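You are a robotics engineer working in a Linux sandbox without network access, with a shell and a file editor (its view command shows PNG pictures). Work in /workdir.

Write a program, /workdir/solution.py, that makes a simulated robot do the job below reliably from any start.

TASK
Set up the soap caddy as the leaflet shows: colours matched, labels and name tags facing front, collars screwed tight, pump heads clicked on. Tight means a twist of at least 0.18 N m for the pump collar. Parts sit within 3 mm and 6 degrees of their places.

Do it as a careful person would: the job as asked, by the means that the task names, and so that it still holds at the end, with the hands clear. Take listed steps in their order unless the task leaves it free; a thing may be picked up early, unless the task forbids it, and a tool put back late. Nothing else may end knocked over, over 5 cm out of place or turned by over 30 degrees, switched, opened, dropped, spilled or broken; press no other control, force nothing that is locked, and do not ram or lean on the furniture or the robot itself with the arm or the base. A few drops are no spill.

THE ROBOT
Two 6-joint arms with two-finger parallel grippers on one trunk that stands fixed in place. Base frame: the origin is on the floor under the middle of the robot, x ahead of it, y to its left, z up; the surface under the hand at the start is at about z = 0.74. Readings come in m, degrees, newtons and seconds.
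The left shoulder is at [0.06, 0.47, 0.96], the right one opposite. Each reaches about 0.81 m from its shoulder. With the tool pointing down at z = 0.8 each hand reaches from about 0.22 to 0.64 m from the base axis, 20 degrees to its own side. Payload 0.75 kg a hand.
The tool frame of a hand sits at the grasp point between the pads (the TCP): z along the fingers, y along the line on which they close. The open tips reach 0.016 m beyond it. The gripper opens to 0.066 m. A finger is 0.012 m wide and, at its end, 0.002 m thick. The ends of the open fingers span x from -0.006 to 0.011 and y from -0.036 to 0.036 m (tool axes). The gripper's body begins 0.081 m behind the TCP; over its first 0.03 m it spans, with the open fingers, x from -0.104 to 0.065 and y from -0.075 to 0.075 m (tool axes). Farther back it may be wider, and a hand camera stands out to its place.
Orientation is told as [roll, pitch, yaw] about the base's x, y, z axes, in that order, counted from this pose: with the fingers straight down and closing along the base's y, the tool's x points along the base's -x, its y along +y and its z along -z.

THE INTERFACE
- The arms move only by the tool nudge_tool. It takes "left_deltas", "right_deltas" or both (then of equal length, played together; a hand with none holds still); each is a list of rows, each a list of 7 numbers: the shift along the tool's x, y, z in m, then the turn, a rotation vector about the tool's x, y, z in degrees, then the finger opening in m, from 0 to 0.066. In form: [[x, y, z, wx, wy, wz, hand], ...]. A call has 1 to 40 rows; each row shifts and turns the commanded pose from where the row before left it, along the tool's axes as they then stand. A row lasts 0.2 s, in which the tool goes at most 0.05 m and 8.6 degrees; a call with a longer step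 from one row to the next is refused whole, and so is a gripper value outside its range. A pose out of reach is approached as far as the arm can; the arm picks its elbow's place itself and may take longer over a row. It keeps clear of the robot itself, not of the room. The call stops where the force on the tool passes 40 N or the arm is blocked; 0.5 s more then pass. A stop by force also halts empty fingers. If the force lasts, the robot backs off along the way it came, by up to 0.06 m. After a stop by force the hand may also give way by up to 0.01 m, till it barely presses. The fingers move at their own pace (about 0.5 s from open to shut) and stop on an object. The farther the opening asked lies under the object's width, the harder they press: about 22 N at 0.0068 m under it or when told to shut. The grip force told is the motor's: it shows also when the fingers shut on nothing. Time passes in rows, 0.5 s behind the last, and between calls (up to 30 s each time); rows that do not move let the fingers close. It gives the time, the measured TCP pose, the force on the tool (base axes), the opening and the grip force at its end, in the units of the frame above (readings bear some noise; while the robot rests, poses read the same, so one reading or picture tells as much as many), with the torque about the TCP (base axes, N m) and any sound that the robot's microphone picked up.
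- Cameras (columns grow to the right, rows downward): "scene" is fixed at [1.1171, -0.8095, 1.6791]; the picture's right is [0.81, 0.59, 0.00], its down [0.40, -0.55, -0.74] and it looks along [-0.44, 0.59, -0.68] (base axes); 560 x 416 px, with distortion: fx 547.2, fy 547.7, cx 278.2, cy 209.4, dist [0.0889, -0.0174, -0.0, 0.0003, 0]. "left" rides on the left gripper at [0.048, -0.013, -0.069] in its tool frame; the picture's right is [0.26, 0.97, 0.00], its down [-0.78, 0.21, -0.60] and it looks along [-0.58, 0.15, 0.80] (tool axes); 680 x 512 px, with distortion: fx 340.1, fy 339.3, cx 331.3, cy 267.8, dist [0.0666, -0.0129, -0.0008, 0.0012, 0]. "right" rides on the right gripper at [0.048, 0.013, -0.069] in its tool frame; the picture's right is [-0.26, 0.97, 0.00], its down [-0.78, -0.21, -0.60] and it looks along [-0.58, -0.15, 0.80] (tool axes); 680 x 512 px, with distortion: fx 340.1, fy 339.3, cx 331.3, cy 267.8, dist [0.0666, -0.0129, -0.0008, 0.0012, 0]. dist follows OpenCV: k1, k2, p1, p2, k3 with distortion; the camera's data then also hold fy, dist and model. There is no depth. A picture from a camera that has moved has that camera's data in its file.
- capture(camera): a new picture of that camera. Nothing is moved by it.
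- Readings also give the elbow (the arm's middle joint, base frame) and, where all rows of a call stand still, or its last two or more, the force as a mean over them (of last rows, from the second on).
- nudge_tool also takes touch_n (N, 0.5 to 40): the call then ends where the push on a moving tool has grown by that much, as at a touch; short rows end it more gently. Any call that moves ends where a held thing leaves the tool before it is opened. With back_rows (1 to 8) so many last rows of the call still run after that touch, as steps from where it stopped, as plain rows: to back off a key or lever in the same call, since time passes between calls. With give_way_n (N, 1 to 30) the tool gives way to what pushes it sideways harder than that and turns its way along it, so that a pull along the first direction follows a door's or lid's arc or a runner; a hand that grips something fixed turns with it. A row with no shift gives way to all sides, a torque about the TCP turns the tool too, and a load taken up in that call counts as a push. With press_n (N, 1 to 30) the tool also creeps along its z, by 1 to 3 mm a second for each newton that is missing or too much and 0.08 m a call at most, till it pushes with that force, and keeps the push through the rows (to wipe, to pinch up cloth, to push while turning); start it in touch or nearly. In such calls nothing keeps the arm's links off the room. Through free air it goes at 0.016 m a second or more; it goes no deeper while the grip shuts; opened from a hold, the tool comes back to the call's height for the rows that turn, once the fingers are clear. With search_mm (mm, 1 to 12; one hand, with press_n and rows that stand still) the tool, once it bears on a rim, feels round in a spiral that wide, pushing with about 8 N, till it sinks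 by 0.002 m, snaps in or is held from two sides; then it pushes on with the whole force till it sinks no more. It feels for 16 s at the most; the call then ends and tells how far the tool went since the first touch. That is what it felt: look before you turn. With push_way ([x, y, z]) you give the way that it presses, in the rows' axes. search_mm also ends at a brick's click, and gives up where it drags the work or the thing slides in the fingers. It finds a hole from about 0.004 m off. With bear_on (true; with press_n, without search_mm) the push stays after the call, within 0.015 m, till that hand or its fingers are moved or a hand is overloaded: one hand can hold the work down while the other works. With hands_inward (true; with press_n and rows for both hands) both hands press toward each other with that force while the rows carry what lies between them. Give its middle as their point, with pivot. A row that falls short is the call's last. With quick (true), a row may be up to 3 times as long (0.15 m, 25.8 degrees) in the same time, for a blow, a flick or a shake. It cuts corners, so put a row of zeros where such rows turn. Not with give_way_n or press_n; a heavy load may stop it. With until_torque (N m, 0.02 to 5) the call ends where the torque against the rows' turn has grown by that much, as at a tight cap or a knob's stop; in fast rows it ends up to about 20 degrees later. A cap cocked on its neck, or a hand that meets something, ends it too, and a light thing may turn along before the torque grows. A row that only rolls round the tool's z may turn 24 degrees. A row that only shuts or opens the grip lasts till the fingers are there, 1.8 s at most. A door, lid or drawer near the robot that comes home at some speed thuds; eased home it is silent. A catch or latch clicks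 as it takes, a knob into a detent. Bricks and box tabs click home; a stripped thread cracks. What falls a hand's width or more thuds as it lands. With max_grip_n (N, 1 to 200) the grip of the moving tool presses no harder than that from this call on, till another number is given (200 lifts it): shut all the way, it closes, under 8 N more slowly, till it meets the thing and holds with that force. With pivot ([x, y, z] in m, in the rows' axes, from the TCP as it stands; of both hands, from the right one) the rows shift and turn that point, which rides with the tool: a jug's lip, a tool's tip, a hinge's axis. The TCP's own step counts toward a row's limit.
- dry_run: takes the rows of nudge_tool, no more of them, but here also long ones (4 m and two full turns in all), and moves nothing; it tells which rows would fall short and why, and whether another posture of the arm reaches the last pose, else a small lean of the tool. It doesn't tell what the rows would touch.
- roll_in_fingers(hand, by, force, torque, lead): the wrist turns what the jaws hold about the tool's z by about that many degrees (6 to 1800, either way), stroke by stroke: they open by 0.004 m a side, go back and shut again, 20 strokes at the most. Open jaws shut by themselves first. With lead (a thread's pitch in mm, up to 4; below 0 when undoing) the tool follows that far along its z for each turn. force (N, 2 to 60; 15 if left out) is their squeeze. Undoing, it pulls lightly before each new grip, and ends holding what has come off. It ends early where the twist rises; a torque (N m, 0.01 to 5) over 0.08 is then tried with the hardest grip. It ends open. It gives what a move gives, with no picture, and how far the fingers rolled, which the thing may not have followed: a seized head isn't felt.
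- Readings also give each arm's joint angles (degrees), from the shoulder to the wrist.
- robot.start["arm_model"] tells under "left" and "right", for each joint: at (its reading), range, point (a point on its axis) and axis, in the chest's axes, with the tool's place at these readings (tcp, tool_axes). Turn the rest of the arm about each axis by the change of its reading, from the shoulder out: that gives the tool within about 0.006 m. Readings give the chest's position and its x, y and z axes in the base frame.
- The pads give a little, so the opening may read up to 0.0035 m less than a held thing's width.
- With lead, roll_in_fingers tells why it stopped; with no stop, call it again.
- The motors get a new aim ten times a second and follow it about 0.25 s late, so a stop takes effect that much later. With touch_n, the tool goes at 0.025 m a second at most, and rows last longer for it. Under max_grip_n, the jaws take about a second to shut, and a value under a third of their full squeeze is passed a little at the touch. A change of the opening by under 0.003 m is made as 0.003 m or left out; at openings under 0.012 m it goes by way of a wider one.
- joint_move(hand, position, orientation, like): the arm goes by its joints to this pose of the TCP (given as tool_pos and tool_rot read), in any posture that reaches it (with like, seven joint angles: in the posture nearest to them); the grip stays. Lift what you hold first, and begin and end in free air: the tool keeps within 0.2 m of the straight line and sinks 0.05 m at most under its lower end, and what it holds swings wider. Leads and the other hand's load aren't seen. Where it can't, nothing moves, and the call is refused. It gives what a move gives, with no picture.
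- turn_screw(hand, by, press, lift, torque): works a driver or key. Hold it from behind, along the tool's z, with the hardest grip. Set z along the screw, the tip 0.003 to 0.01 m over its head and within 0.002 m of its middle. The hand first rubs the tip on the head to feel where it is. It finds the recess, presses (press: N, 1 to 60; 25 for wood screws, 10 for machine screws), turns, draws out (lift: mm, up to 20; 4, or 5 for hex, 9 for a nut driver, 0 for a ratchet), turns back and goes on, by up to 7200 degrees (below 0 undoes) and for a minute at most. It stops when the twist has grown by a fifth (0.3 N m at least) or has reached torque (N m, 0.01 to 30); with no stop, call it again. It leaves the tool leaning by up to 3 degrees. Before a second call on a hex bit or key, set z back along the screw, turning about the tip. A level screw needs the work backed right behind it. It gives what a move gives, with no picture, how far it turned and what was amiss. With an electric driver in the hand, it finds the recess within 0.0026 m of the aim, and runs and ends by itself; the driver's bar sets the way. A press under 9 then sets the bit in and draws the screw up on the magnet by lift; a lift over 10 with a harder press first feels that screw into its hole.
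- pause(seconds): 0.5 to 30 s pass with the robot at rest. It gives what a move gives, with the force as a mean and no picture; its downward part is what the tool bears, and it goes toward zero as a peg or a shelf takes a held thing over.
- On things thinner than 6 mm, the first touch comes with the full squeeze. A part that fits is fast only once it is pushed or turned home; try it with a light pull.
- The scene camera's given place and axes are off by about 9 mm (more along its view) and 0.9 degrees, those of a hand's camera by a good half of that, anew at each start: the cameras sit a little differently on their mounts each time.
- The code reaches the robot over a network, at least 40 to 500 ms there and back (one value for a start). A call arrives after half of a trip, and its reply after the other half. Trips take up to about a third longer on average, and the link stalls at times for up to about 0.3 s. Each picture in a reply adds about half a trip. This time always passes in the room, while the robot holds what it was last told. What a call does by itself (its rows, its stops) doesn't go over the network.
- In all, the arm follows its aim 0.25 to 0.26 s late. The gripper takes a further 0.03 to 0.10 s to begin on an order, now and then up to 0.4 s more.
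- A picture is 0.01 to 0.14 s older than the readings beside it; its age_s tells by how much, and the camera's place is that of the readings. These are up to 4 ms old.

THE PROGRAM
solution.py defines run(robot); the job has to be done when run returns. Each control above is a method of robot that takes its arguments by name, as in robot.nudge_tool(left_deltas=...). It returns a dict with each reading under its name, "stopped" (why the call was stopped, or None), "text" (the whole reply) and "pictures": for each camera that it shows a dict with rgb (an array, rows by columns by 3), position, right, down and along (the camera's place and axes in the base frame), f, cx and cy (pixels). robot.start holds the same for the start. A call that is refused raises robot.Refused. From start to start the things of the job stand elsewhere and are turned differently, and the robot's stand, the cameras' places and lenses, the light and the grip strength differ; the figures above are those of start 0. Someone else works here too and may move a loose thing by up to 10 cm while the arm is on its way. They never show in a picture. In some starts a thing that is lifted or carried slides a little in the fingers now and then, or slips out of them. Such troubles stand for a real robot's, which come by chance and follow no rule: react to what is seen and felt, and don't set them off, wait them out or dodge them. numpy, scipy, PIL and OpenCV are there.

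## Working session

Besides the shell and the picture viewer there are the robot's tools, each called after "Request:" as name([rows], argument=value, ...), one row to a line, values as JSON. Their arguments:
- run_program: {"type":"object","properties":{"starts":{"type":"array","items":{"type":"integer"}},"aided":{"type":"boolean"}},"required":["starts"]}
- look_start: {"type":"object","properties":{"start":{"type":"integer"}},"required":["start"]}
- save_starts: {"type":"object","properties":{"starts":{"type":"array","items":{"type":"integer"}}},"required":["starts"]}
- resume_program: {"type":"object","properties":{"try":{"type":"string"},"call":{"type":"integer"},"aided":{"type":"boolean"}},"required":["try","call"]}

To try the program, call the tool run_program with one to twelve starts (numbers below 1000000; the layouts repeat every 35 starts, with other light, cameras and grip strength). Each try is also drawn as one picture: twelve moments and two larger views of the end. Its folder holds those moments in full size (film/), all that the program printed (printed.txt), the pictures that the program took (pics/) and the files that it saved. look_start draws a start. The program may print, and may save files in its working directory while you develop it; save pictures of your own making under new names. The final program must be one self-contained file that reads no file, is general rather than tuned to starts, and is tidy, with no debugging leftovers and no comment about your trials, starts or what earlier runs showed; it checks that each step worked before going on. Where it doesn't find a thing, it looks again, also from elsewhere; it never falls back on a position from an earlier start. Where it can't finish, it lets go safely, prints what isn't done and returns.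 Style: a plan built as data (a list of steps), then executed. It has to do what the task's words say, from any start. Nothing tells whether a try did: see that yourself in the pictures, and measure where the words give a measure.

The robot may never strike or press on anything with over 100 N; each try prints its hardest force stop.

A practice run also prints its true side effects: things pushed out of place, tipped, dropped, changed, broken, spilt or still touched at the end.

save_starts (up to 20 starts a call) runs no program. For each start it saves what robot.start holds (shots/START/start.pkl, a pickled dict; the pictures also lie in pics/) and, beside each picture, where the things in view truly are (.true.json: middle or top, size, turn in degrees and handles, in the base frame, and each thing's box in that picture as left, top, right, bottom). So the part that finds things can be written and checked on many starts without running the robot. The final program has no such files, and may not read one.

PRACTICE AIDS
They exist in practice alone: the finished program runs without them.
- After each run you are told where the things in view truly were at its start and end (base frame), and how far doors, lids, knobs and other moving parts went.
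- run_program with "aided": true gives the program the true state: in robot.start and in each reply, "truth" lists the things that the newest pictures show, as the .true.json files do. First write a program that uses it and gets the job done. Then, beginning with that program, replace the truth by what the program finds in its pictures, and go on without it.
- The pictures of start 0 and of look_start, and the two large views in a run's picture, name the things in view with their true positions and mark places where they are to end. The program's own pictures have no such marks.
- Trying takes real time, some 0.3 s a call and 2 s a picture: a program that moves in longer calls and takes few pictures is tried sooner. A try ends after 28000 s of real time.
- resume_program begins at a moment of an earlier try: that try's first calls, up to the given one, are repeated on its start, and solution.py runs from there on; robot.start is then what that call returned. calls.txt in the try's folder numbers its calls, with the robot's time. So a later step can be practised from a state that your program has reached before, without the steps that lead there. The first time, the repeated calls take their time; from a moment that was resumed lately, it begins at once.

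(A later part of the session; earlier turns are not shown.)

```bash
cd /workdir && cat dev/a_geo.py dev/b_pic.py | head -330
```

```text
"""Sets up the soap caddy with two arms.

Lengths are in millimetres. The world's frame lies on the table between the two trays, with x toward
the caddy's front. Every picture is matched against models of the parts and of the fingers, and one
Kalman filter keeps the poses of the parts and the calibration of the arms.
"""
import itertools
from collections import Counter, namedtuple

import cv2
import numpy as np
from scipy.linalg import block_diag
from scipy.spatial.distance import cdist
from scipy.spatial.transform import Rotation

# ---------------------------------------------------------------------- poses

UP = np.array([0.0, 0.0, 1.0])


def spin(vector):
    return cv2.Rodrigues(np.asarray(vector, float))[0]


def spin_of(matrix):
    return Rotation.from_matrix(matrix).as_rotvec()


def about(axis, degrees):
    return spin(np.eye(3)["xyz".index(axis)] * np.radians(degrees))


def pose(place=(0, 0, 0), axes=np.eye(3)):
    result = np.eye(4)
    result[:3, :3], result[:3, 3] = axes, place
    return result


def upright(x, y, z, yaw=0.0):
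    return pose((x, y, z), about("z", yaw))


def inverse(frame):
    return pose(-frame[:3, :3].T @ frame[:3, 3], frame[:3, :3].T)


def carry(frame, points):
    return np.asarray(points) @ frame[:3, :3].T + frame[:3, 3]


def raised(frame, height):
    return pose(height * UP) @ frame


def yaw_of(frame):
    return np.degrees(np.arctan2(frame[1, 0], frame[0, 0]))


def tilt_of(frame):
    return np.degrees(np.arccos(np.clip(frame[2, 2], -1, 1)))


def size(vector):
    return float(np.linalg.norm(vector))


def unit(vectors):
    vectors = np.asarray(vectors, float)
    return vectors / np.maximum(np.linalg.norm(vectors, axis=-1, keepdims=True), 1e-12)


def shifted(frame, step):
    """The frame after a step: a shift, and a turn about its own origin."""
    return pose(frame[:3, 3] + step[:3], spin(step[3:]) @ frame[:3, :3])


def step_between(start, end):
    return np.r_[end[:3, 3] - start[:3, 3], spin_of(end[:3, :3] @ start[:3, :3].T)]


def lever(origin, point):
    """Turns a step about an origin into the same step about another point."""
    matrix = np.eye(6)
    matrix[:3, 3:] = np.cross(np.eye(3), point - origin).T
    return matrix


def spread(shift, turn):
    """The covariance of a step from its doubts in millimetres and in degrees."""
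    return np.diag(np.r_[np.broadcast_to(shift, 3), np.radians(np.broadcast_to(turn, 3))] ** 2)


# ---------------------------------------------------------------------- shapes

def rounded(half_x, half_y, radius, z, x=0.0, y=0.0):
    """A rounded rectangle of 32 points, anticlockwise; a circle if all three sizes agree."""
    quarter = np.repeat(np.arange(4), 8)
    is_circle = radius >= max(half_x, half_y)
    angle = np.pi / 2 * (quarter + np.tile((np.arange(8) + 0.5) / 8 if is_circle else np.arange(8) / 7, 4))
    return np.c_[x + np.array([1, -1, -1, 1])[quarter] * (half_x - radius) + radius * np.cos(angle),
                 y + np.array([1, 1, -1, -1])[quarter] * (half_y - radius) + radius * np.sin(angle),
                 np.full(32, z)]


def circle(radius, z):
    return rounded(radius, radius, radius, z)


def turned(*profile):
    return [circle(radius, z) for radius, z in profile]


def prism(corners, low, high):
    return [np.c_[corners, np.full(len(corners), z)] for z in (low, high)]


def box(x0, x1, y0, y1, z0, z1):
    return prism([(x1, y1), (x0, y1), (x0, y0), (x1, y0)], z0, z1)


def facing(ring):
    return unit(np.cross(ring - ring.mean(0), np.roll(ring, -1, axis=0) - ring.mean(0)).sum(0))


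class Shape:
    """Convex solids, each a stack of rings, and flat marks such as the rims of holes.

    A mark is a ring and a sign: 1 if its inside is the brighter side, -1 if it is the darker, else 0.
    """

    def __init__(self, solids, marks=(), creases=False):
        edges, planes, self.first_plane = [], [], []
        self.solids = [np.array(rings, float) for rings in solids]
        for rings in self.solids:
            after = np.roll(rings, -1, axis=1)
            sides = unit(np.cross(after[:-1] - rings[1:], after[1:] - rings[:-1]))
            low, high = facing(rings[0]), facing(rings[-1])
            faces = np.concatenate([np.broadcast_to(-low, (1,) + rings[0].shape), sides,
                                    np.broadcast_to(high, (1,) + rings[0].shape)])
            edges.append(np.stack([rings, after, faces[:-1], faces[1:]], -2).reshape(-1, 4, 3))
            edges.append(np.stack([rings[:-1], rings[1:], sides, np.roll(sides, 1, 1)], -2).reshape(-1, 4, 3))
            normals = np.unique(np.vstack([-low, sides.reshape(-1, 3), high]).round(6), axis=0)
            self.first_plane.append(sum(map(len, planes)))
            planes.append(np.c_[normals, (normals @ rings.reshape(-1, 3).T).max(1)])
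        signs = [np.zeros(sum(map(len, edges)))]
        for ring, sign in marks:
            face = np.broadcast_to(facing(ring), ring.shape)
            edges.append(np.stack([ring, np.roll(ring, -1, axis=0), face, face], -2))
            signs.append(np.full(len(ring), sign))
        self.start, self.end, self.face_a, self.face_b = np.concatenate(edges).transpose(1, 0, 2)
        self.sign = np.concatenate(signs)
        self.is_mark = np.arange(len(self.sign)) >= len(signs[0])
        self.is_line = self.is_mark | (creases & ((self.face_a * self.face_b).sum(1) < 0.5))
        self.is_round = np.concatenate([
            np.full(len(part), len(part) >= 32 and np.ptp(np.hypot(*part[:32, 0, :2].T)) < 1e-6) for part in edges])
        self.planes = np.vstack(planes)
        self.middle = (self.start.min(0) + self.start.max(0)) / 2
        self.radius = np.linalg.norm(self.start - self.middle, axis=1).max()

    def hides(self, points, eye, grow):
        """Which points lie in or behind the grown shape, seen from the eye (all in its own frame)."""
        way = points - eye
        nearest = np.clip(way @ (self.middle - eye) / (way * way).sum(1), 0, 1)
        close = np.linalg.norm(eye + nearest[:, None] * way - self.middle, axis=1) < self.radius + 3
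        hidden = np.zeros(len(points), bool)
        if close.any():
            gap = self.planes[:, 3] + grow - self.planes[:, :3] @ eye
            rate = way[close] @ self.planes[:, :3].T
            rate[np.abs(rate) < 1e-9] = 1e-9
            when = gap / rate
            enter = np.maximum.reduceat(np.where(rate < 0, when, 0), self.first_plane, axis=1)
            leave = np.minimum.reduceat(np.where(rate > 0, when, 1), self.first_plane, axis=1)
            hidden[close] = (enter < leave).any(1)
        return hidden

    def distance(self, points):
        """About how far points lie outside the shape; negative inside."""
        beyond = points @ self.planes[:, :3].T - self.planes[:, 3]
        return np.maximum.reduceat(beyond, self.first_plane, axis=1).min(1)


# ---------------------------------------------------------------------- pictures

BRIGHT = np.array([1.0, 0.0, 0.0])


class View:
    """A picture and its lens, prepared for measuring edges."""

    def __init__(self, picture):
        self.rgb = np.ascontiguousarray(picture["rgb"])
        self.size = np.array(self.rgb.shape[1::-1])
        self.focal = np.array([picture["f"], picture.get("fy", picture["f"])])
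        self.centre = np.array([picture["cx"], picture["cy"]])
        self.dist = np.array(picture.get("dist", np.zeros(5)), float)
        u, _, v = np.linalg.svd(np.array([picture["right"], picture["down"], picture["along"]]).T)
        self.stated = pose(1000 * np.array(picture["position"]), u @ v)
        log = np.log(cv2.GaussianBlur(self.rgb.astype(np.float32), (0, 0), 0.7) + 30)
        red, green, blue = log.transpose(2, 0, 1)
        self.tones = np.dstack([(red + green + blue) / 3, red - green, blue - green])
        self.slopes = {}

    def project(self, points):
        """Pixels of points given in the camera's frame."""
        flat = np.clip(points[..., :2] / np.maximum(points[..., 2:], 0.1), -1.4, 1.4)
        x, y = flat[..., 0], flat[..., 1]
        k1, k2, p1, p2, k3 = self.dist
        r2 = x * x + y * y
        gain = 1 + r2 * (k1 + r2 * (k2 + r2 * k3))
        return self.centre + self.focal * np.stack([x * gain + 2 * p1 * x * y + p2 * (r2 + 2 * x * x),
                                                    y * gain + p1 * (r2 + 2 * y * y) + 2 * p2 * x * y], -1)

    def rays(self, pixels):
        """Directions of pixels in the camera's frame."""
        matrix = np.array([[self.focal[0], 0, self.centre[0]], [0, self.focal[1], self.centre[1]], [0, 0, 1]])
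        flat = cv2.undistortPoints(np.array(pixels, float).reshape(-1, 1, 2), matrix, self.dist).reshape(-1, 2)
        return np.c_[flat, np.ones(len(flat))]

    def shows(self, pixels, border=3):
        return ((pixels > border) & (pixels < self.size - 1 - border)).all(-1)

    def slope(self, blur):
        """Gradients of the three tones along columns and rows, at a scale."""
        if blur not in self.slopes:
            soft = cv2.GaussianBlur(self.tones, (0, 0), blur)
            self.slopes[blur] = [cv2.Sobel(soft, cv2.CV_32F, *order) * blur / 8 for order in ((1, 0), (0, 1))]
        return self.slopes[blur]


def sample(image, pixels):
    flat = pixels.reshape(-1, pixels.shape[-2], 2).astype(np.float32)
    return cv2.remap(image, flat[..., 0], flat[..., 1], cv2.INTER_LINEAR,
                     borderMode=cv2.BORDER_REPLICATE).reshape(pixels.shape[:-1] + (3,))


def unscreened(points, screens):
    """Which points, in the camera's frame, lie behind none of the screens: shapes with frames and margins."""
    clear = np.ones(len(points), bool)
    if len(points) and screens:
        rays, middles = unit(points), np.array([carry(frame, shape.middle) for shape, frame, _ in screens])
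        aside = np.sqrt(np.maximum((middles ** 2).sum(1) - np.maximum((rays @ middles.T).max(0), 0) ** 2, 0))
        for (shape, frame, margin), distance in zip(screens, aside):
            if distance < shape.radius + 3 and clear.any():
                back = inverse(frame)
                clear[clear] = ~shape.hides(carry(back, points[clear]), back[:3, 3], margin)
    return clear


class Outline:
    """Points on the edges of a shape that a view shows, with each edge's normal in the picture."""

    def __init__(self, view, shape, tone, frame, screens=(), spacing=4.0, border=3):
        """tone: in what the shape stands out, or None; frame: the shape in the camera's frame;
        screens: what may hide it."""
        eye = inverse(frame)[:3, 3]
        sight = eye - shape.start
        front_a, front_b = (shape.face_a * sight).sum(1) > 0, (shape.face_b * sight).sum(1) > 0
        edge = np.flatnonzero((front_a != front_b) | (front_a & shape.is_line))
        ends = [view.project(carry(frame, corners[edge])) for corners in (shape.start, shape.end)]
        marks = np.floor(np.cumsum(np.r_[0.5, np.linalg.norm(ends[1] - ends[0], axis=1) / spacing])).astype(int)
        count = np.diff(marks)
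        pick = np.repeat(np.arange(len(edge)), count)
        along = (np.arange(len(pick)) - marks[pick] + 0.5) / np.maximum(count[pick], 1)
        edge = edge[pick]
        run = (shape.end - shape.start)[edge]
        points = shape.start[edge] + along[:, None] * run
        seen = carry(frame, points)
        keep = (seen[:, 2] > 15) & view.shows(view.project(seen), border)
        keep[keep] = ~shape.hides(points[keep], eye, -0.2)
        is_rim = (front_a != front_b)[edge]
        outward = unit(np.cross(run, points - eye))
        bulge = np.where(shape.is_mark[edge, None], np.cross(run, shape.face_a[edge]),
                         (shape.face_a + shape.face_b)[edge])
        outward *= np.where((outward * bulge).sum(1) < 0, -1, 1)[:, None]
        rim = keep & is_rim
        keep[rim] = ~shape.hides(eye + 3 * (points + 0.5 * outward - eye)[rim], eye, 0.0)
        keep[keep] = unscreened(seen[keep], screens)
        self.view, self.seen, self.origin = view, seen[keep], frame[:3, 3]
        self.pixels = view.project(self.seen)
        flow = np.stack([view.project(self.seen + 0.01 * axis) - self.pixels for axis in np.eye(3)], -1) / 0.01
        normals = unit(np.einsum("nij,nj->ni", flow, run[keep] @ frame[:3, :3].T))[:, ::-1] * [1, -1]
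        gain = np.einsum("ni,nij,nj->n", normals, flow, outward[keep] @ frame[:3, :3].T)
        self.normals = normals * np.where(gain < 0, -1, 1)[:, None]
        turning = np.cross((self.seen - self.origin)[:, None], flow)
        turning -= shape.is_round[edge[keep], None, None] * (turning @ np.outer(frame[:3, 2], frame[:3, 2]))
        self.flow = np.concatenate([flow, turning], -1)
        self.pull = np.einsum("ni,nij->nj", self.normals, self.flow)
        self.tone = shape.sign[edge[keep], None] * BRIGHT
        if tone is not None:
            self.tone[is_rim[keep]] = tone

    def __len__(self):
        return len(self.seen)

    def strength(self, slope):
        """How well slopes of the tones (..., point, tone), taken outward, suit each edge."""
        signed = np.maximum(-(slope * self.tone).sum(-1), 0)
        return np.where(self.tone.any(1), signed, np.sqrt((slope * slope).sum(-1)))

    def peaks(self, reach):
        """The edges found across each point: their offsets in pixels and their weights (else zero)."""
        lines = self.pixels + np.arange(-reach - 1, reach + 2)[:, None, None] * self.normals
        tangent = self.normals[:, ::-1] * [1, -1]
        tones = np.mean([sample(self.view.tones, lines + k * tangent) for k in (-2, -1, 0, 1, 2)], axis=0)
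        strength = self.strength((tones[2:] - tones[:-2]) / 2).T
        left, mid, right = strength[:, :-2], strength[:, 1:-1], strength[:, 2:]
        found = (mid > left) & (mid >= right) & (mid > 0.012)
        shift = 0.5 * (left - right) / np.where(found, left - 2 * mid + right, -1)
        return (np.arange(1 - reach, reach) + np.where(found, shift, 0),
                np.where(found, mid * mid / (mid * mid + 0.04 ** 2), 0))

    def match(self, tolerance=1.5):
        """The share of the outline that the picture bears out."""
        if not len(self):
            return 0.0
        offsets, weights = self.peaks(4)
        return float((np.minimum(2 * weights, 1) * (np.abs(offsets) < tolerance)).max(1).mean())

    def scores(self, pixels, blur):
        """How many of the outline's points lie on edges, for each of several sets of pixels."""
        across, down = (sample(image, pixels) for image in self.view.slope(blur))
        strength = self.strength(across * self.normals[:, :1] + down * self.normals[:, 1:])
        return (strength / (strength + 0.06) * self.view.shows(pixels)).sum(-1)
```

```bash
cd /workdir && cat dev/c_belief.py dev/x_dbg.py
```

```text
# ---------------------------------------------------------------------- what is known, and how well

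SCREEN_MARGINS = {"caddy": -2.0, "tray": None, "holder": None}


class Belief:
    """The bodies whose poses are estimated, and the joint covariance of their errors."""

    def __init__(self):
        self.bodies, self.doubt = [], np.zeros((0, 0))

    def add(self, body, doubt):
        body.span = slice(len(self.doubt), len(self.doubt) + len(doubt))
        self.bodies.append(body)
        self.doubt = block_diag(self.doubt, doubt)

    def drop_from(self, body):
        """Forget a body and all that were added after it."""
        self.bodies, self.doubt = self.bodies[:self.bodies.index(body)], self.doubt[:body.span.start, :body.span.start]

    def keep(self):
        return self.doubt.copy(), [dict(vars(body)) for body in self.bodies]

    def restore(self, kept):
        self.doubt = kept[0].copy()
        for body, state in zip(self.bodies, kept[1]):
            vars(body).update(state)

    def correct(self, step):
        for body in self.bodies:
            if step[body.span].any():
                body.correct(step[body.span])

    def rewrite(self, span, rows, noise):
        """Make a part of the errors a linear mix of all of them, plus fresh noise."""
        cross = rows @ self.doubt
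        self.doubt[span], self.doubt[:, span] = cross, cross.T
        self.doubt[span, span] = cross @ rows.T + noise

    def measure(self, rows, misses, noise):
        """Take in measurements that are linear in the errors."""
        cross = self.doubt @ rows.T
        gain = np.linalg.solve(rows @ cross + noise, cross.T).T
        self.correct(gain @ misses)
        self.doubt -= gain @ cross.T
        self.doubt = (self.doubt + self.doubt.T) / 2


class Body:
    """Something with an estimated pose in the frame of its parent, or of the world if it has none."""

    def __init__(self, belief, parent, local, doubt, shape=None, tone=None):
        self.belief, self.parent, self.local, self.shape, self.tone = belief, parent, local, shape, tone
        belief.add(self, doubt)

    @property
    def frame(self):
        return self.parent.frame @ self.local if self.parent else self.local

    def correct(self, step):
        self.local = shifted(self.local, step)

    def own_rows(self):
        return np.eye(6)

    def rows(self, point):
        """How the belief's errors shift a point of this body, and turn the body, in the world's axes."""
        rows = self.parent.rows(point) if self.parent else np.zeros((6, len(self.belief.doubt)))
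        axes = np.kron(np.eye(2), self.parent.frame[:3, :3]) if self.parent else np.eye(6)
        rows[:, self.span] += lever(self.frame[:3, 3], point) @ axes @ self.own_rows()
        return rows

    def rows_against(self, other, point=None):
        """The same for the motion against another body or the world, in that body's axes."""
        point = self.frame[:3, 3] if point is None else point
        if other is None:
            return self.rows(point)
        return np.kron(np.eye(2), other.frame[:3, :3].T) @ (self.rows(point) - other.rows(point))

    def doubt_against(self, other):
        """How far, as a standard deviation, the body's outskirts may be off."""
        rows = self.rows_against(other, carry(self.frame, self.shape.middle))
        rows[3:] *= 0.6 * self.shape.radius
        return np.sqrt(np.abs(np.linalg.eigvalsh(rows @ self.belief.doubt @ rows.T)[-1]))

    def attach(self, parent):
        """Let the body ride on another from now on, where it is."""
        self.belief.rewrite(self.span, self.rows_against(parent), 0.0)
        self.parent, self.local = parent, inverse(parent.frame) @ self.frame if parent else self.frame

    def put(self, parent, local, doubt):
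        """Forget what was known of the body and start again."""
        self.parent, self.local = parent, local
        self.belief.rewrite(self.span, np.zeros((6, len(self.belief.doubt))), doubt)

    def loosen(self, doubt, centre=None):
        """The body may have moved about a point of its own: the doubt is in its parent's axes."""
        arm = np.eye(6) if centre is None else lever(carry(self.local, centre), self.local[:3, 3])
        self.belief.doubt[self.span, self.span] += arm @ doubt @ arm.T

    def rides_on(self, other):
        return self.parent is not None and (self.parent is other or self.parent.rides_on(other))


class Shot:
    """A view and the body of its camera; and the hands (with margins) and things that may hide others in it."""

    def __init__(self, view, camera, hands=(), things=()):
        self.view, self.camera, self.hands, self.things = view, camera, hands, things

    def frozen(self):
        """The same shot with its camera and the hands left where they are now, to use when the arms have moved."""
        belief = self.camera.belief
        camera = Body(belief, self.camera, np.eye(4), spread(0, 0))
        camera.attach(None)
        hands = [(Body(belief, camera, inverse(camera.frame) @ hand.frame, np.zeros((0, 0)), hand.shape), margin)
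                 for hand, margin in self.hands]
        return Shot(self.view, camera, hands, self.things)

    def screens(self, body):
        """The shapes that may hide a body, with their frames as the camera has them, and their margins."""
        back = inverse(self.camera.frame)
        others = [*self.hands, *[(thing, SCREEN_MARGINS.get(thing.kind, 0.4)) for thing in self.things if not thing.lost]]
        return [(other.shape, back @ other.frame, margin) for other, margin in others
                if other is not body and margin is not None]

    def may_show(self, body):
        middle = carry(inverse(self.camera.frame) @ body.frame, body.shape.middle)
        half_view = self.view.size / 2 / self.view.focal
        return (np.abs(middle[:2]) - 1.1 * half_view * middle[2] < 1.5 * body.shape.radius).all()

    def outline(self, body, spacing=4.0):
        return Outline(self.view, body.shape, body.tone, inverse(self.camera.frame) @ body.frame, self.screens(body), spacing)

    def whole_outline(self, body, frame, spacing=4.0):
        """The outline of a body at a pose, also where it is hidden or beyond the picture's border."""
        return Outline(self.view, body.shape, body.tone, inverse(self.camera.frame) @ frame, (), spacing, -1e4)

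    def share_shown(self, body):
        return len(self.outline(body)) / max(len(self.whole_outline(body, body.frame)), 1)

    def outlines(self, bodies, spacing):
        """The outlines that show, and how the belief's errors move their bodies before the camera."""
        found = [(self.outline(body, spacing=spacing), body) for body in bodies]
        return [(outline, body.rows_against(self.camera)) for outline, body in found if len(outline) >= 4]


def pixel_modes(belief, outlines):
    """The ways in which the belief lets outlines move, largest first: their sizes in pixels, and for one
    standard deviation of each the shifts of the pixels and the step of the belief."""
    rows = np.vstack([moves for _, moves in outlines])
    cross = belief.doubt @ rows.T
    values, vectors = np.linalg.eigh(rows @ cross)
    values, vectors = values[values > 1e-10], vectors[:, values > 1e-10]
    root = vectors * np.sqrt(values)
    shifts = [outline.flow @ root[6 * k:6 * k + 6] for k, (outline, _) in enumerate(outlines)]
    flat = np.vstack(shifts).reshape(-1, len(values))
    powers, modes = np.linalg.eigh(2 * flat.T @ flat / len(flat))
    modes = modes[:, ::-1]
    return (np.sqrt(np.abs(powers[::-1])), [shift @ modes for shift in shifts],
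            cross @ (vectors / np.sqrt(values)) @ modes)


def search(belief, shot, bodies):
    """Steps of the belief that lay the bodies' outlines on the picture, from a coarse grid: the best one,
    and if the grid is wide the next best peaks too. There are none if the doubt is too small to need them."""
    outlines = shot.outlines(bodies, 9.0 if len(bodies) > 1 else 5.0)
    sizes, shifts, steps = pixel_modes(belief, outlines) if outlines else (np.zeros(0), None, None)
    sizes = sizes[:3][sizes[:3] > 1.5]
    if not len(sizes):
        return []
    pitch = max(3.0, (np.prod(6 * sizes) / 8000) ** (1 / len(sizes)))
    axes = [np.arange(-int(3 * s / pitch), int(3 * s / pitch) + 1) * pitch / s for s in sizes]
    grid = np.stack(np.meshgrid(*axes), -1).reshape(-1, len(sizes))
    grid = grid[(grid ** 2).sum(1) < 11]
    score = sum(outline.scores(outline.pixels + np.einsum("nim,gm->gni", shift[..., :len(sizes)], grid),
                               2.0 if pitch < 5 else 3.0) for (outline, _), shift in zip(outlines, shifts))
    score, peaks = score * (1 - 0.015 * (grid ** 2).sum(1)), []
    while len(peaks) < min(len(grid) / 600, 8) and score.max() > -1:
        peaks.append(grid[score.argmax()])
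        score[np.linalg.norm((grid - peaks[-1]) * sizes, axis=1) < 12] = -1
    return [steps[:, :len(sizes)] @ peak for peak in peaks]


def adjust(belief, shot, bodies, widths, start=None):
    """Correct the belief till the bodies' outlines lie on the picture's edges.

    widths: how far off an edge may be, in pixels, round by round; start: a first step to begin from.
    """
    moved = np.zeros(len(belief.doubt)) if start is None else start
    belief.correct(moved)
    for width in widths:
        outlines = shot.outlines(bodies, 4.0 if width < 3 else 7.0)
        if not outlines:
            return
        peaks = [outline.peaks(int(2.5 * width + 2)) for outline, _ in outlines]
        rows = np.vstack([moves for _, moves in outlines])
        cross = belief.doubt @ rows.T
        prior, so_far = rows @ cross, rows @ moved
        step = np.zeros(len(rows))
        for _ in range(5):
            normals, pulls = [], []
            for (outline, _), (offsets, weights), own in zip(outlines, peaks, step.reshape(-1, 6)):
                miss = offsets - (outline.pull @ own)[:, None]
                share = weights * np.exp(-0.5 * (miss / width) ** 2)
                share /= (share.sum(1, keepdims=True) + 0.15) * 3 * width ** 2
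                normals.append(outline.pull.T @ (outline.pull * share.sum(1)[:, None]))
                pulls.append(outline.pull.T @ (share * offsets).sum(1))
            normal = block_diag(*normals)
            force = np.linalg.solve(np.eye(len(rows)) + normal @ prior, np.concatenate(pulls) + normal @ so_far)
            step = prior @ force - so_far
        belief.correct(cross @ force - moved)
        moved = cross @ force
    belief.doubt -= cross @ np.linalg.solve(2 * np.eye(len(rows)) + normal @ prior, normal @ cross.T)
    belief.doubt = (belief.doubt + belief.doubt.T) / 2


def settle(belief, shot, bodies):
    """Correct the belief by a picture of some bodies, from the start that ends best. Returns their matches."""
    kept, fits = belief.keep(), []
    for start in search(belief, shot, bodies) or [None]:
        belief.restore(kept)
        adjust(belief, shot, bodies, (2.5, 1.6, 1.2, 1) if start is None else (5, 3, 2, 1.4, 1), start)
        outlines = [shot.outline(body) for body in bodies]
        matches = [outline.match() for outline in outlines]
        fits.append((np.average(matches, weights=[len(each) + 1 for each in outlines]), matches, belief.keep()))
    _, matches, best = max(fits, key=lambda fit: fit[0])
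    belief.restore(best)
    return dict(zip(bodies, matches))


import pickle, time, os, sys
np.set_printoptions(precision=2,suppress=True,linewidth=220)
D=np.degrees
import builtins
def print(*a,**k):
    with open('log.txt','a') as f: builtins.print(*a,file=f,**k)
def mm(x): return np.r_[x[:3],D(x[3:])]
NPIC=[0]; LOOKS=[]
def overlay(shot,things,name,k=1):
    im=shot.view.rgb.copy()
    for t in things:
        if getattr(t,'lost',False) or not shot.may_show(t): continue
        for p in shot.outline(t,spacing=5.).pixels: cv2.circle(im,tuple((p*8).astype(int)),5,(255,0,0) if getattr(t,'colour',0)!='orange' else (0,0,255),-1,cv2.LINE_AA,3)
    NPIC[0]+=1; cv2.putText(im,f'{NPIC[0]} {name}',(5,20),0,.6,(255,255,0),2)
    cv2.imwrite(f'o{NPIC[0]:03d}.jpg',im[...,::-1],[1,92])
_note=Arm.note; LOG=[]
_aim_at=Arm.aim_at
def aim_at(self,aim): self._abs=aim.copy(); _aim_at(self,aim)
Arm.aim_at=aim_at
def save_log(): pickle.dump(LOG,open('log.pkl','wb'))
def note(self,reply):
    _note(self,reply); LOG.append((self.side,self.joints,np.array(reply[self.side+'_ft_force']),np.array(reply[self.side+'_moment']),getattr(self,'_abs',None),self.ways.copy(),str(self.held),reply['time'])); self._abs=None
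    extra=[l for l in reply['text'].split('\n') if not l.startswith(('left_','right_','time','chest','right joints','left joints','stops so far'))]
    if extra: print('      !',reply['time'],extra)
Arm.note=note
def state(a): s=a.side; r=a.reply; return f"t={r['time']} F={np.array(r[s+'_ft_force'])} M={np.array(r[s+'_moment'])} w={a.width:.1f}/{r[s+'_finger_force']}"
def kit_of(truth):
    b=np.mean([t['centre'] for t in truth if t['name']=='square pump bottle'],0)*1000; p=np.mean([t['centre'] for t in truth if t['name']=='dip tube pump'],0)*1000
    d=p-b; yaw=np.arctan2(d[1],d[0])-np.arctan2(580,-22); R=spin([0,0,yaw]); o=b+R@[40,290,0]; o[2]=740
    return pose(o,R)
def dbg_survey(cell,shots):
    for sh in shots: overlay(sh,cell.things,'survey')
_look=Cell.look
def look(cell,arm,name=None,things=None):
    name=name or sys._getframe(1).f_code.co_name
    t=time.process_time(); before=arm.frame; m=_look(cell,arm,things)
    print('   look',NPIC[0]+1,name,'tool',mm(step_between(before,arm.frame)),arm.side[0],' '.join(f'{k}:{v:.2f}' for k,v in m.items() if v<.5 or k in(arm.held,arm.other.held) or k.kind=='caddy' or (name=='survey' and k.kind in('tray','rack','leaflet'))),f'{time.process_time()-t:.1f}s')
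    overlay(cell.last_shot,cell.things,name); back=inverse(arm.camera.frame)
    LOOKS.append(dict(n=NPIC[0],call=cell.robot.r_calls(),side=arm.side,width=arm.width,tool=back@arm.frame,cam=arm.camera.frame,things=[(t.kind,t.colour,back@t.frame,m.get(t),t is arm.held) for t in cell.things])); pickle.dump(LOOKS[-1],open('looks.pkl','ab')); return m
Cell.look=lambda cell,arm,things=None: look(cell,arm,sys._getframe(1).f_code.co_name,things)
def save_state(cell,name):
    r=cell.robot; cell.robot=None; cell.last_shot=None
    for a in cell.arms.values(): a.robot=None; a.reply={k:v for k,v in a.reply.items() if k!='pictures'}
    import copy
    pickle.dump(dump(cell),open(name+'.pkl','wb')); cell.robot=r
    for a in cell.arms.values(): a.robot=r
    print('SAVED',name,'call',r.calls)
def dump(cell):
    import io
    class P(pickle.Pickler):
        def persistent_id(self,o):
            if isinstance(o,type) and globals().get(o.__name__) is o and o.__module__==Cell.__module__: return ('class',o.__name__)
            if isinstance(o,Shape):
                for k,v in SHAPES.items():
                    if v is o: return ('shape',k)
    f=io.BytesIO(); P(f).dump(cell); return f.getvalue()
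def load_state(path,robot):
    import io
    class U(pickle.Unpickler):
        def persistent_load(self,p): return globals()[p[1]] if p[0]=='class' else SHAPES[p[1]]
    cell=U(io.BytesIO(pickle.load(open(path,'rb')))).load(); cell.robot=robot
    for a in cell.arms.values(): a.robot=robot; a.other=cell.arms['left' if a.side=='right' else 'right']
    return cell
class Counted:
    def __init__(s,r): s.r=r; s.calls=0; s.start=r.start; s.Refused=r.Refused
    def r_calls(s): return s.calls
    def __getattr__(s,n):
        f=getattr(s.r,n)
        def g(**k):
            s.calls+=1; r=f(**k)
            if r.get('truth') and 'pictures' in r and r['pictures']: s.truth=r['truth']
            return r
        return g
def sweep(cell,arm,T): cell.travel(arm,arm.solve(T)[0])
def rel(a,b,T=np.eye(4)): return mm(step_between(T,inverse(b.frame)@a.frame))
def see(cell,a,P,d,rise,az=None,name='see',**k):
    q=cell.viewpoint(a,np.array(P,float),d,rise,[] if az is None else [about('z',az)[:,1]],**k); cell.travel(a,q); return look(cell,a,name)
def calib(cell):
    for a,g in((cell.arms['right'],-1),(cell.arms['left'],1)):
        a.relax()
        see(cell,a,(50,g*290,10),330,70,spare=140); see(cell,a,(60,g*260,10),260,55,90,spare=140); see(cell,a,(30,g*40,30),260,55); see(cell,a,(20,g*290,30),260,60,0,spare=140)

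def desc(leg,t):
    z=-(t.frame@leg.hold.tool)[:3,2]; return f"{leg.arm.side} lean {D(np.arccos(min(z[2],1))):.0f} az {D(np.arctan2(z[1],z[0]))%360:.0f} {'up' if leg.hold.tool[2,0]>0 else 'down'} w{leg.hold.width} cost {leg.cost:.2f}"
def inhand(a): return rel(a.held,a.tool,inverse(a.hold.tool))
NAME=dict(tag='name tag',bottle='square pump bottle',pump='dip tube pump',collar='pump collar',head='press-on pump head',clip='lock clip')
MID=dict(tag=(0,0,18),bottle=(0,0,59.5),pump=(0,0,71.5),collar=(0,0,8),head=(13.3,0,10.5),clip=(6.7,0,6))
def err(cell,t):
    c=[(carry(inverse(cell.K),1000*np.array(u['centre']))-carry(t.frame,MID[t.kind]),u) for u in getattr(cell.robot,'truth',[]) if u['name']==NAME[t.kind]]
    if not c: return 'no truth'
    e,u=min(c,key=lambda x:size(x[0])); return f"truth-belief {e}"
def dbg_shot(cell,arm,shot,name,*a):
    overlay(shot,cell.things,name); print('   look',NPIC[0],name,*a)
def put_in(cell,t,c):
    leg=cell.fetch(t,cell.places(t.kind,c)); cell.deposit(leg.arm,leg.site)
def tr(cell,*ts):
    out=[]
    for t in ts:
        c=[carry(inverse(cell.K),1000*np.array(u['centre'])) for u in cell.robot.truth if u['name']==NAME[t.kind]]
        out.append(f"{t.kind} {min(c,key=lambda x:size(x-carry(t.frame,MID[t.kind]))).round(1) if c else None}")
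    return ' '.join(out)
def yaws(cell,arm):
    if not YAWS: return ''
    cell.robot.capture(camera='scene'); out=[]
    for u in cell.robot.truth:
        p=carry(inverse(cell.K),1000*np.array(u['centre']))
        if p[2]>70 and abs(p[1])<120: out.append(f"{u['name'].split()[-1][:2]}{p[1]:.0f}:{u['yaw']:.0f}")
    return ' '.join(sorted(out))
YAWS=False
```

```bash
cd /workdir && cat tmp/sm.sh tmp/lg.sh tmp/m.py; ls runs | tail -12; df -h /workdir | tail -1; nproc
```

```text
#!/bin/bash
# sm.sh RUN : summary
grep -aE "^(STEP|==|TROUBLE|FAILED|DONE)|seated|tightened|review|   drag|      ! " /workdir/runs/$1/log.txt | sed -E 's/ in its place at the//; s/ station//; s/\[ +/[/g; s/  +/ /g' | cut -c1-${2:-170}
#!/bin/bash
# lg.sh RUN 'from regex' 'to regex' [width] [max lines]
awk -v a="$2" -v b="$3" '!on&&$0~a{on=1;print;next} on{print; if($0~b) exit}' /workdir/runs/$1/log.txt | grep -av "   hit\|^SAVED" | sed -E 's/\[ +/[/g; s/  +/ /g; s/truth-belief/tb/' | cut -c1-${4:-170} | head -${5:-60}
import sys,cv2,numpy as np
r=sys.argv[1]; ims=[cv2.imread(f'/workdir/runs/{r}/o{int(k):03d}.jpg') for k in sys.argv[2:]]
n=2 if len(ims)<=4 else 3
while len(ims)%n: ims.append(0*ims[0])
im=np.vstack([np.hstack(ims[i:i+n]) for i in range(0,len(ims),n)]); s=min(1,1500/im.shape[1]); cv2.imwrite('/workdir/tmp/a.png',cv2.resize(im,None,fx=s,fy=s,interpolation=cv2.INTER_AREA))
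046_start17
046_start22
046_start8
047_start7
047_start8
048_start35
048_start36
048_start47
048_start52
048_start65
048_start68
999_off
/dev/vda        252G  3.8G   78G   5% /
2
```

```bash
cd /workdir && tmp/lg.sh 048_start52 'STEP 21' 'DONE' 200 120
```

```text
STEP 21 slide the purple lock clip on call 590 t 1174.8 cpu 184
== purple clip right lean 36 az 180 down w21.8 cost 1.95 [-46.99 105.86 132.2 ] passes 0
 look 171 sighted tool [-0.36 -0.84 -0.1 -0.03 0.2 -0.26] r 0.1s
 look 172 sighted tool [0.31 -0.05 0.28 0.09 -0.04 -0.07] r 0.1s
 look 173 grasp tool [-0.19 0.25 0. 0.06 0.03 -0.03] r 0.1s
 look 174 held [0.8, 0.77, 0.74] [-1.9 -0.2 -0.76 -0.25 0.77 -1.21]
 look 175 held [0.73, 0.73, 0.7] [-2.61 -0.41 0.21 0.82 4.72 0.02]
 look 176 line_up tool [0.18 -0.11 0.1 -0.01 -0.01 -0.02] r purple clip:1.00 0.3s
 own [26.82 0.04 -5.08 -0.75 -0.17 -0.52] [-2.75 -0.39 0.59 1.38 4.19 -0.06] tb [-2.07 0.73 0.75]
 look 177 line_up tool [0.04 -0.25 -0.44 -0.12 0.07 0.13] l leaflet:0.10 caddy:0.77 purple clip:0.93 0.5s
 obs [24.06 0.13 -4.47 -0.51 -1. -0.61] [-1.07 -0.27 -1.66 1.25 3.37 0.15] tb [0.72 0.53 0.1 ]
 slid [-4.56 -0.56 1.37 -0.13 0. -0.09] t=1210.6 F=[3.8 10. -1.5] M=[-0.05 0.12 -0.12] w=20.7/33.3
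 look 178 held [0.62, 0.73, 0.7] [-1.4 -0.19 -2.48 0.94 11.24 0.16]
 home [-2.47 0.06 1.77 0.33 8.17 0.51] t=1212.0 F=[-3.8 -6.8 -0.4] M=[0.11 -0.09 0.09] w=20.7/33.0
 look 179 sighted tool [0.37 0.28 -0.51 0.02 -0.11 0.1 ] r caddy:0.95 purple bottle:0.26 0.5s
 seated [-1.28 -0.4 -0.01 0. 0. 2.12] tb [1.71 0.02 -0.11] 617 
STEP 22 slide the orange lock clip on call 617 t 1216.3 cpu 187
== orange clip right lean 24 az 180 down w21.8 cost 0.34 [-48.79 34.13 132.2 ] passes 0
 look 180 sighted tool [-0.04 -0.26 0.24 -0. 0.03 -0.02] r 0.1s
 look 181 sighted tool [-0.25 -0.22 0.15 -0.12 0.1 0.07] r orange clip:0.00 0.1s
TROUBLE slide the orange lock clip on : the orange clip is not where it was 621
 review orange clip
 look 182 locate tool [-0.19 0.21 0.35 0.09 0.05 -0.13] r orange clip:0.00 0.1s
 look 183 locate tool [-0.37 -0.69 -0.18 -0.3 0.03 0.12] r caddy:0.60 orange clip:0.00 0.2s
 look 184 survey tool [-0.48 0.35 -0.07 -0.17 0.01 0.31] r tray:1.00 tray:0.94 leaflet:0.96 caddy:0.71 0.2s
 look 185 survey tool [0.45 -0.23 0.02 0.03 -0.11 -0.16] r tray:1.00 0.1s
 look 186 survey tool [-0.21 -0.22 -0.42 -0.28 0.05 0.05] r tray:1.00 tray:1.00 caddy:0.64 0.1s
== orange clip right lean 18 az 180 up w21.8 cost 0.29 [-48.42 34.04 132.13] passes 0
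 look 190 sighted tool [0.47 -0.4 -0.18 0.08 -0.07 -0.2 ] r 0.1s
 look 191 sighted tool [0.65 0.45 -0. 0.12 -0.2 0.05] r 0.1s
 look 192 grasp tool [0.14 0.15 -0.82 0.06 -0.06 0.02] r 0.1s
 look 193 held [0.98, 0.94, 0.9] [0.63 -0.16 -1.34 0.29 0.09 -0.25]
 look 194 held [0.76, 0.77, 0.74] [-0.18 -0.58 -0.74 1.74 -2.99 -0.1 ]
 look 195 line_up tool [0.21 0.05 0.46 -0.01 -0.11 -0.09] r caddy:0.80 orange clip:0.92 0.3s
 own [24.72 -0.97 -1.85 -0.24 0.81 -0.47] [-0.23 -0.66 -0.8 1.65 -3.27 0.09] tb [0.47 0.11 0.79]
 look 196 line_up tool [-0.24 -0.19 -0.14 -0.01 0.06 0.05] l caddy:0.92 orange clip:0.91 0.3s
 obs [24.81 -1.03 -0.82 -0.21 -0.84 -0.73] [0.22 -0.61 -1.75 1.6 -1.62 0.32] tb [0.45 0.18 -0.44]
 slid [1.3 -4.09 2.39 -0.09 -0.24 -0.5 ] t=1278.7 F=[8.6 9.1 -0.8] M=[-0.01 0.06 -0.11] w=20.7/32.8
 look 197 held [0.83, 0.8, 0.76] [0.34 -0.68 -1.5 1.63 -0.74 0.63]
 home [-0.07 0.77 2.05 0.63 -0.88 -0.4 ] t=1280.1 F=[-3. -6.1 0.1] M=[0.08 -0.09 0.06] w=20.7/33.3
 look 198 sighted tool [-0.11 0.26 -0.53 0.08 0.04 -0.01] r pump:0.41 caddy:0.82 purple bottle:0.43 purple clip:0.01 1.0s
 seated [0.39 0.06 0. -0. -0. -0.61] tb [0.21 0.65 -0.22] 659 
STEP 23 slide the teal lock clip on call 659 t 1284.9 cpu 195
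== teal clip right lean 6 az 180 down w21.8 cost 0.05 [-50.82 -38.11 132.1 ] passes 0
 look 199 sighted tool [-0.41 -0.41 0.06 -0.13 0.11 0.06] r 0.1s
 look 200 sighted tool [0.06 -0.11 0.24 -0.03 -0. 0.01] r 0.1s
 look 201 grasp tool [-0.27 -0.03 -0.23 -0.01 0.08 -0. ] r 0.1s
 look 202 held [0.68, 0.67, 0.68] [-2.61 -0.6 1.11 1.65 1.54 2.19]
 look 203 held [0.76, 0.75, 0.7] [-2.52 -0.65 1.2 1.77 0.64 1.66]
 look 204 line_up tool [0.03 0.14 0.2 0.03 -0.01 -0.09] r caddy:0.93 teal clip:0.76 0.3s
 own [25.54 0.46 0.47 -0.04 -0.94 0.01] [-2.61 -0.68 1.4 1.77 0.02 1.47] tb [-0.99 0.63 2.42]
 look 205 line_up tool [0.06 -0.62 0.02 -0.08 -0.05 0.1 ] l caddy:0.82 purple clip:0.00 teal clip:0.94 0.5s
 obs [23.67 0.34 2.64 0.29 -0.35 -0. ] [-1.02 -0.64 -1. 1.47 0.62 1.49] tb [0.74 0.61 0.26]
 slid [-3.39 -0.35 3.17 0.13 0.09 0.2 ] t=1317.2 F=[4.9 6.1 1. ] M=[-0.07 0.12 -0.04] w=21.0/32.5
 look 206 held [0.59, 0.75, 0.75] [-1.78 -0.43 0.7 0.94 0.85 1.29]
 home [-0.7 -0.46 -0.63 0.83 0.46 0.46] t=1318.6 F=[-4.9 -5. 0.4] M=[-0.05 -0.06 0.01] w=21.0/33.3
 look 207 sighted tool [-0.15 0.06 -0.36 -0.02 0.03 0.01] r caddy:0.92 0.3s
 seated [2.1 0.03 -0. 0. 0. 1.62] tb [0.4 0.43 -0.03] 685 
STEP 24 put a head on the teal bottle call 685 t 1322.9 cpu 198
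== head left lean 42 az 150 down w23.6 cost 2.22 [-50.73 -38.3 145.13] passes 0
 look 208 sighted tool [-0.05 0.1 -0.15 0.06 0.11 0.01] l 0.1s
 look 209 sighted tool [-0.13 0.69 -0.85 0.1 0.11 0.04] l 0.1s
 look 210 grasp tool [-0.25 0.06 -0.26 0.09 0.03 -0.05] l 0.1s
 look 211 held [0.85, 0.86, 0.8] [-1.22 -0.34 0.02 0.9 0.1 -0.67]
 look 212 held [0.15, 0.8, 0.76] [1.87 -0.21 1.79 0.19 1.7 0.15]
 look 213 line_up tool [0.1 -0.05 -0.12 -0.01 -0.04 -0.03] l teal bottle:0.49 orange bottle:0.17 head:0.88 0.3s
 own [0.01 -1.26 21.01 -0.08 0.22 0.04] [1.77 -0.18 1.97 0.2 1.77 0.02] tb [0.92 0.8 0.21]
 look 214 line_up tool [0.17 -0.03 -0.07 -0.07 -0.04 -0.03] r caddy:0.77 orange bottle:0.20 purple clip:0.03 head:0.65 0.9s
 obs [0.04 -1.05 22.06 -0.2 -1.29 0.87] [1.14 -0.03 1.16 -1.11 0.64 0.09] tb [1.11 0.42 -1.15]
 reach [0.97 1.4 15.44 0.13 -0.06 0.32]
 down [0.28 -0.82 10.18 -0.19 -0.41 -0.33]
 press 3 [0.11 -0.6 6.01 -0.43 -0.3 -0.38] t=1358.5 F=[4.6 -6.2 9.2] M=[0.03 0. 0.02] w=23.8/32.5 
 press 6 [-0.18 -0.13 5.12 -0.42 -0.28 -0.4 ] t=1359.3 F=[5.1 -6.5 13. ] M=[0.02 -0.03 0. ] w=23.8/33.3 
 ! 1360.1 ['heard: snap']
 press 9 [-0.78 0.76 1.09 -0.18 0.04 -0.43] t=1360.1 F=[4.3 -4.9 14.8] M=[-0.14 -0.21 0.05] w=23.8/32.9 
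 look 215 sighted tool [0.08 -0.06 0.2 -0.03 -0.04 -0.02] l 0.2s
 seated [-0.16 -0.52 0.31 0.24 0.1 -0.95] tb [1.32 0.3 -0.09] 714 
STEP 25 click the teal bottle's head on call 714 t 1364.5 cpu 201
STEP 26 put a head on the orange bottle call 714 t 1364.5 cpu 201
== head left lean 30 az 125 down w23.6 cost 0.61 [-49.17 33.75 145.31] passes 0
 look 216 sighted tool [-0.34 0.2 -0.34 -0.05 0.11 0.08] l 0.1s
 look 217 sighted tool [-0.04 -0. 0.11 -0.06 0.06 0.06] l 0.1s
 look 218 grasp tool [-0.17 0.05 0.04 -0.03 0.09 0.02] l 0.1s
 look 219 held [0.88, 0.83, 0.76] [0.41 -0.15 -0.66 -0.41 0.34 -0.89]
 look 220 held [0.94, 0.88, 0.84] [0.36 -0.17 -0.53 -0.59 0.35 -1.23]
 look 221 line_up tool [-0.34 -0.3 -0.24 -0.05 0.07 -0.03] l caddy:0.92 purple bottle:0.23 teal clip:0.33 purple clip:0.00 head:0.92 0.9s
 own [-2.28 -0.32 18.86 0.34 0.47 0.04] [0.33 -0.17 -0.49 -0.77 0.25 -1.48] tb [0.68 -0.27 0.4 ]
 look 222 line_up tool [-0. -0.02 -0.01 0.03 -0.04 0.01] r caddy:0.82 orange bottle:0.27 teal clip:0.47 purple clip:0.00 head:0.59 0.7s
 obs [-2.52 -0.02 19.59 0.36 0.05 -0.13] [0.31 -0.14 -1.28 -0.96 -0.05 -1.17] tb [0.89 0.44 -0.47]
 reach [1.33 1.95 16.92 0.2 -0.24 0.4 ]
 down [-0.22 -0.23 10.84 -0.09 -0.39 -0.05]
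 press 3 [-0.44 -0.23 8.84 -0.21 0.02 0.11] t=1390.5 F=[-0.5 1.1 7.1] M=[0.01 -0.03 0.01] w=23.8/33.8 
 press 6 [-0.34 -0. 5.34 0.13 -0.04 -0.32] t=1391.3 F=[-2.3 4.1 10.5] M=[-0.08 -0.14 -0.03] w=23.8/33.2 
 ! 1392.1 ['heard: snap']
 press 9 [-0.54 0.39 0.25 0.39 0.26 -0.36] t=1392.1 F=[1. -2.2 13.6] M=[0.08 0. -0.02] w=23.8/33.4 
 look 223 sighted tool [0.16 -0.01 -0.09 0.01 -0.07 -0.03] l caddy:0.90 purple bottle:0.35 purple clip:0.00 0.8s
 seated [-0. -0.07 0.01 0.01 0.08 -2.24] tb [1.46 -0.09 0.12] 741 
STEP 27 click the orange bottle's head on call 741 t 1395.8 cpu 205
STEP 28 put a head on the purple bottle call 741 t 1395.8 cpu 205
== head left lean 18 az 136 down w23.6 cost 0.19 [-47.19 106.25 145.31] passes 0
 look 224 sighted tool [-0.79 0.3 0.63 0.03 0.23 -0.01] l 0.1s
 look 225 sighted tool [-0.57 0.64 0.19 0.09 0.18 0. ] l 0.1s
 look 226 grasp tool [-0.26 0.05 0.04 -0.01 0.08 -0.01] l 0.1s
 look 227 held [0.86, 0.86, 0.84] [0.55 0.8 -1.71 -1.27 -0.37 3.02]
 look 228 held [0.96, 0.91, 0.88] [0.49 0.9 -1.59 -1.69 -0.28 3.4 ]
 look 229 line_up tool [-0.17 0.17 -0.06 0.06 0.04 -0.03] l rack:0.44 caddy:0.88 purple clip:0.01 head:0.95 0.8s
 own [0.08 -0.86 22.01 0.13 -0. 0.21] [0.5 0.95 -1.58 -2.03 -0.21 3.39] tb [-0.63 -72.47 -22. ]
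 look 230 line_up tool [0.19 0.5 0.02 0.14 0.02 -0.09] r caddy:0.82 teal bottle:0.14 purple clip:0.02 head:0.73 0.6s
 obs [0.26 -0.96 21.71 0.44 -0.15 0.09] [0.41 0.98 -1.26 -2.32 -0.1 3.58] tb [-0.66 -72.22 -21.79]
 reach [0.47 0.3 16.11 0.16 -0.23 -0.14]
 down [0.04 -0.46 9.62 -0.37 -0.1 0.04]
 press 3 [-0.05 -0.36 8.12 -0.39 -0.1 0.09] t=1423.3 F=[-0.3 0.2 7.2] M=[-0.01 0. -0.01] w=23.5/32.6 
 press 6 [-0.23 -0.47 4.32 -0.36 -0.06 0.09] t=1424.1 F=[3.3 -4.1 11.7] M=[0.03 0.05 0.01] w=23.5/32.8 
 ! 1424.8 ['heard: snap']
 press 9 [-0.83 0.24 -0.19 -0.33 0.2 0.04] t=1424.8 F=[3.7 -4. 12.5] M=[0.02 -0.04 0. ] w=23.5/32.9 
 look 231 sighted tool [-0.05 0.47 -0.37 0.15 0.01 -0.04] l caddy:0.90 purple clip:0.01 0.5s
 seated [-0.14 -0.09 0.11 0.09 0.23 -0.21] tb [-0.41 -73.21 -0.17] 767 
STEP 29 click the purple bottle's head on call 767 t 1428.8 cpu 209
 review purple clip
 look 232 locate tool [-0.16 0.26 0.47 0.09 0.13 0.06] l caddy:0.94 purple clip:0.08 0.7s
```

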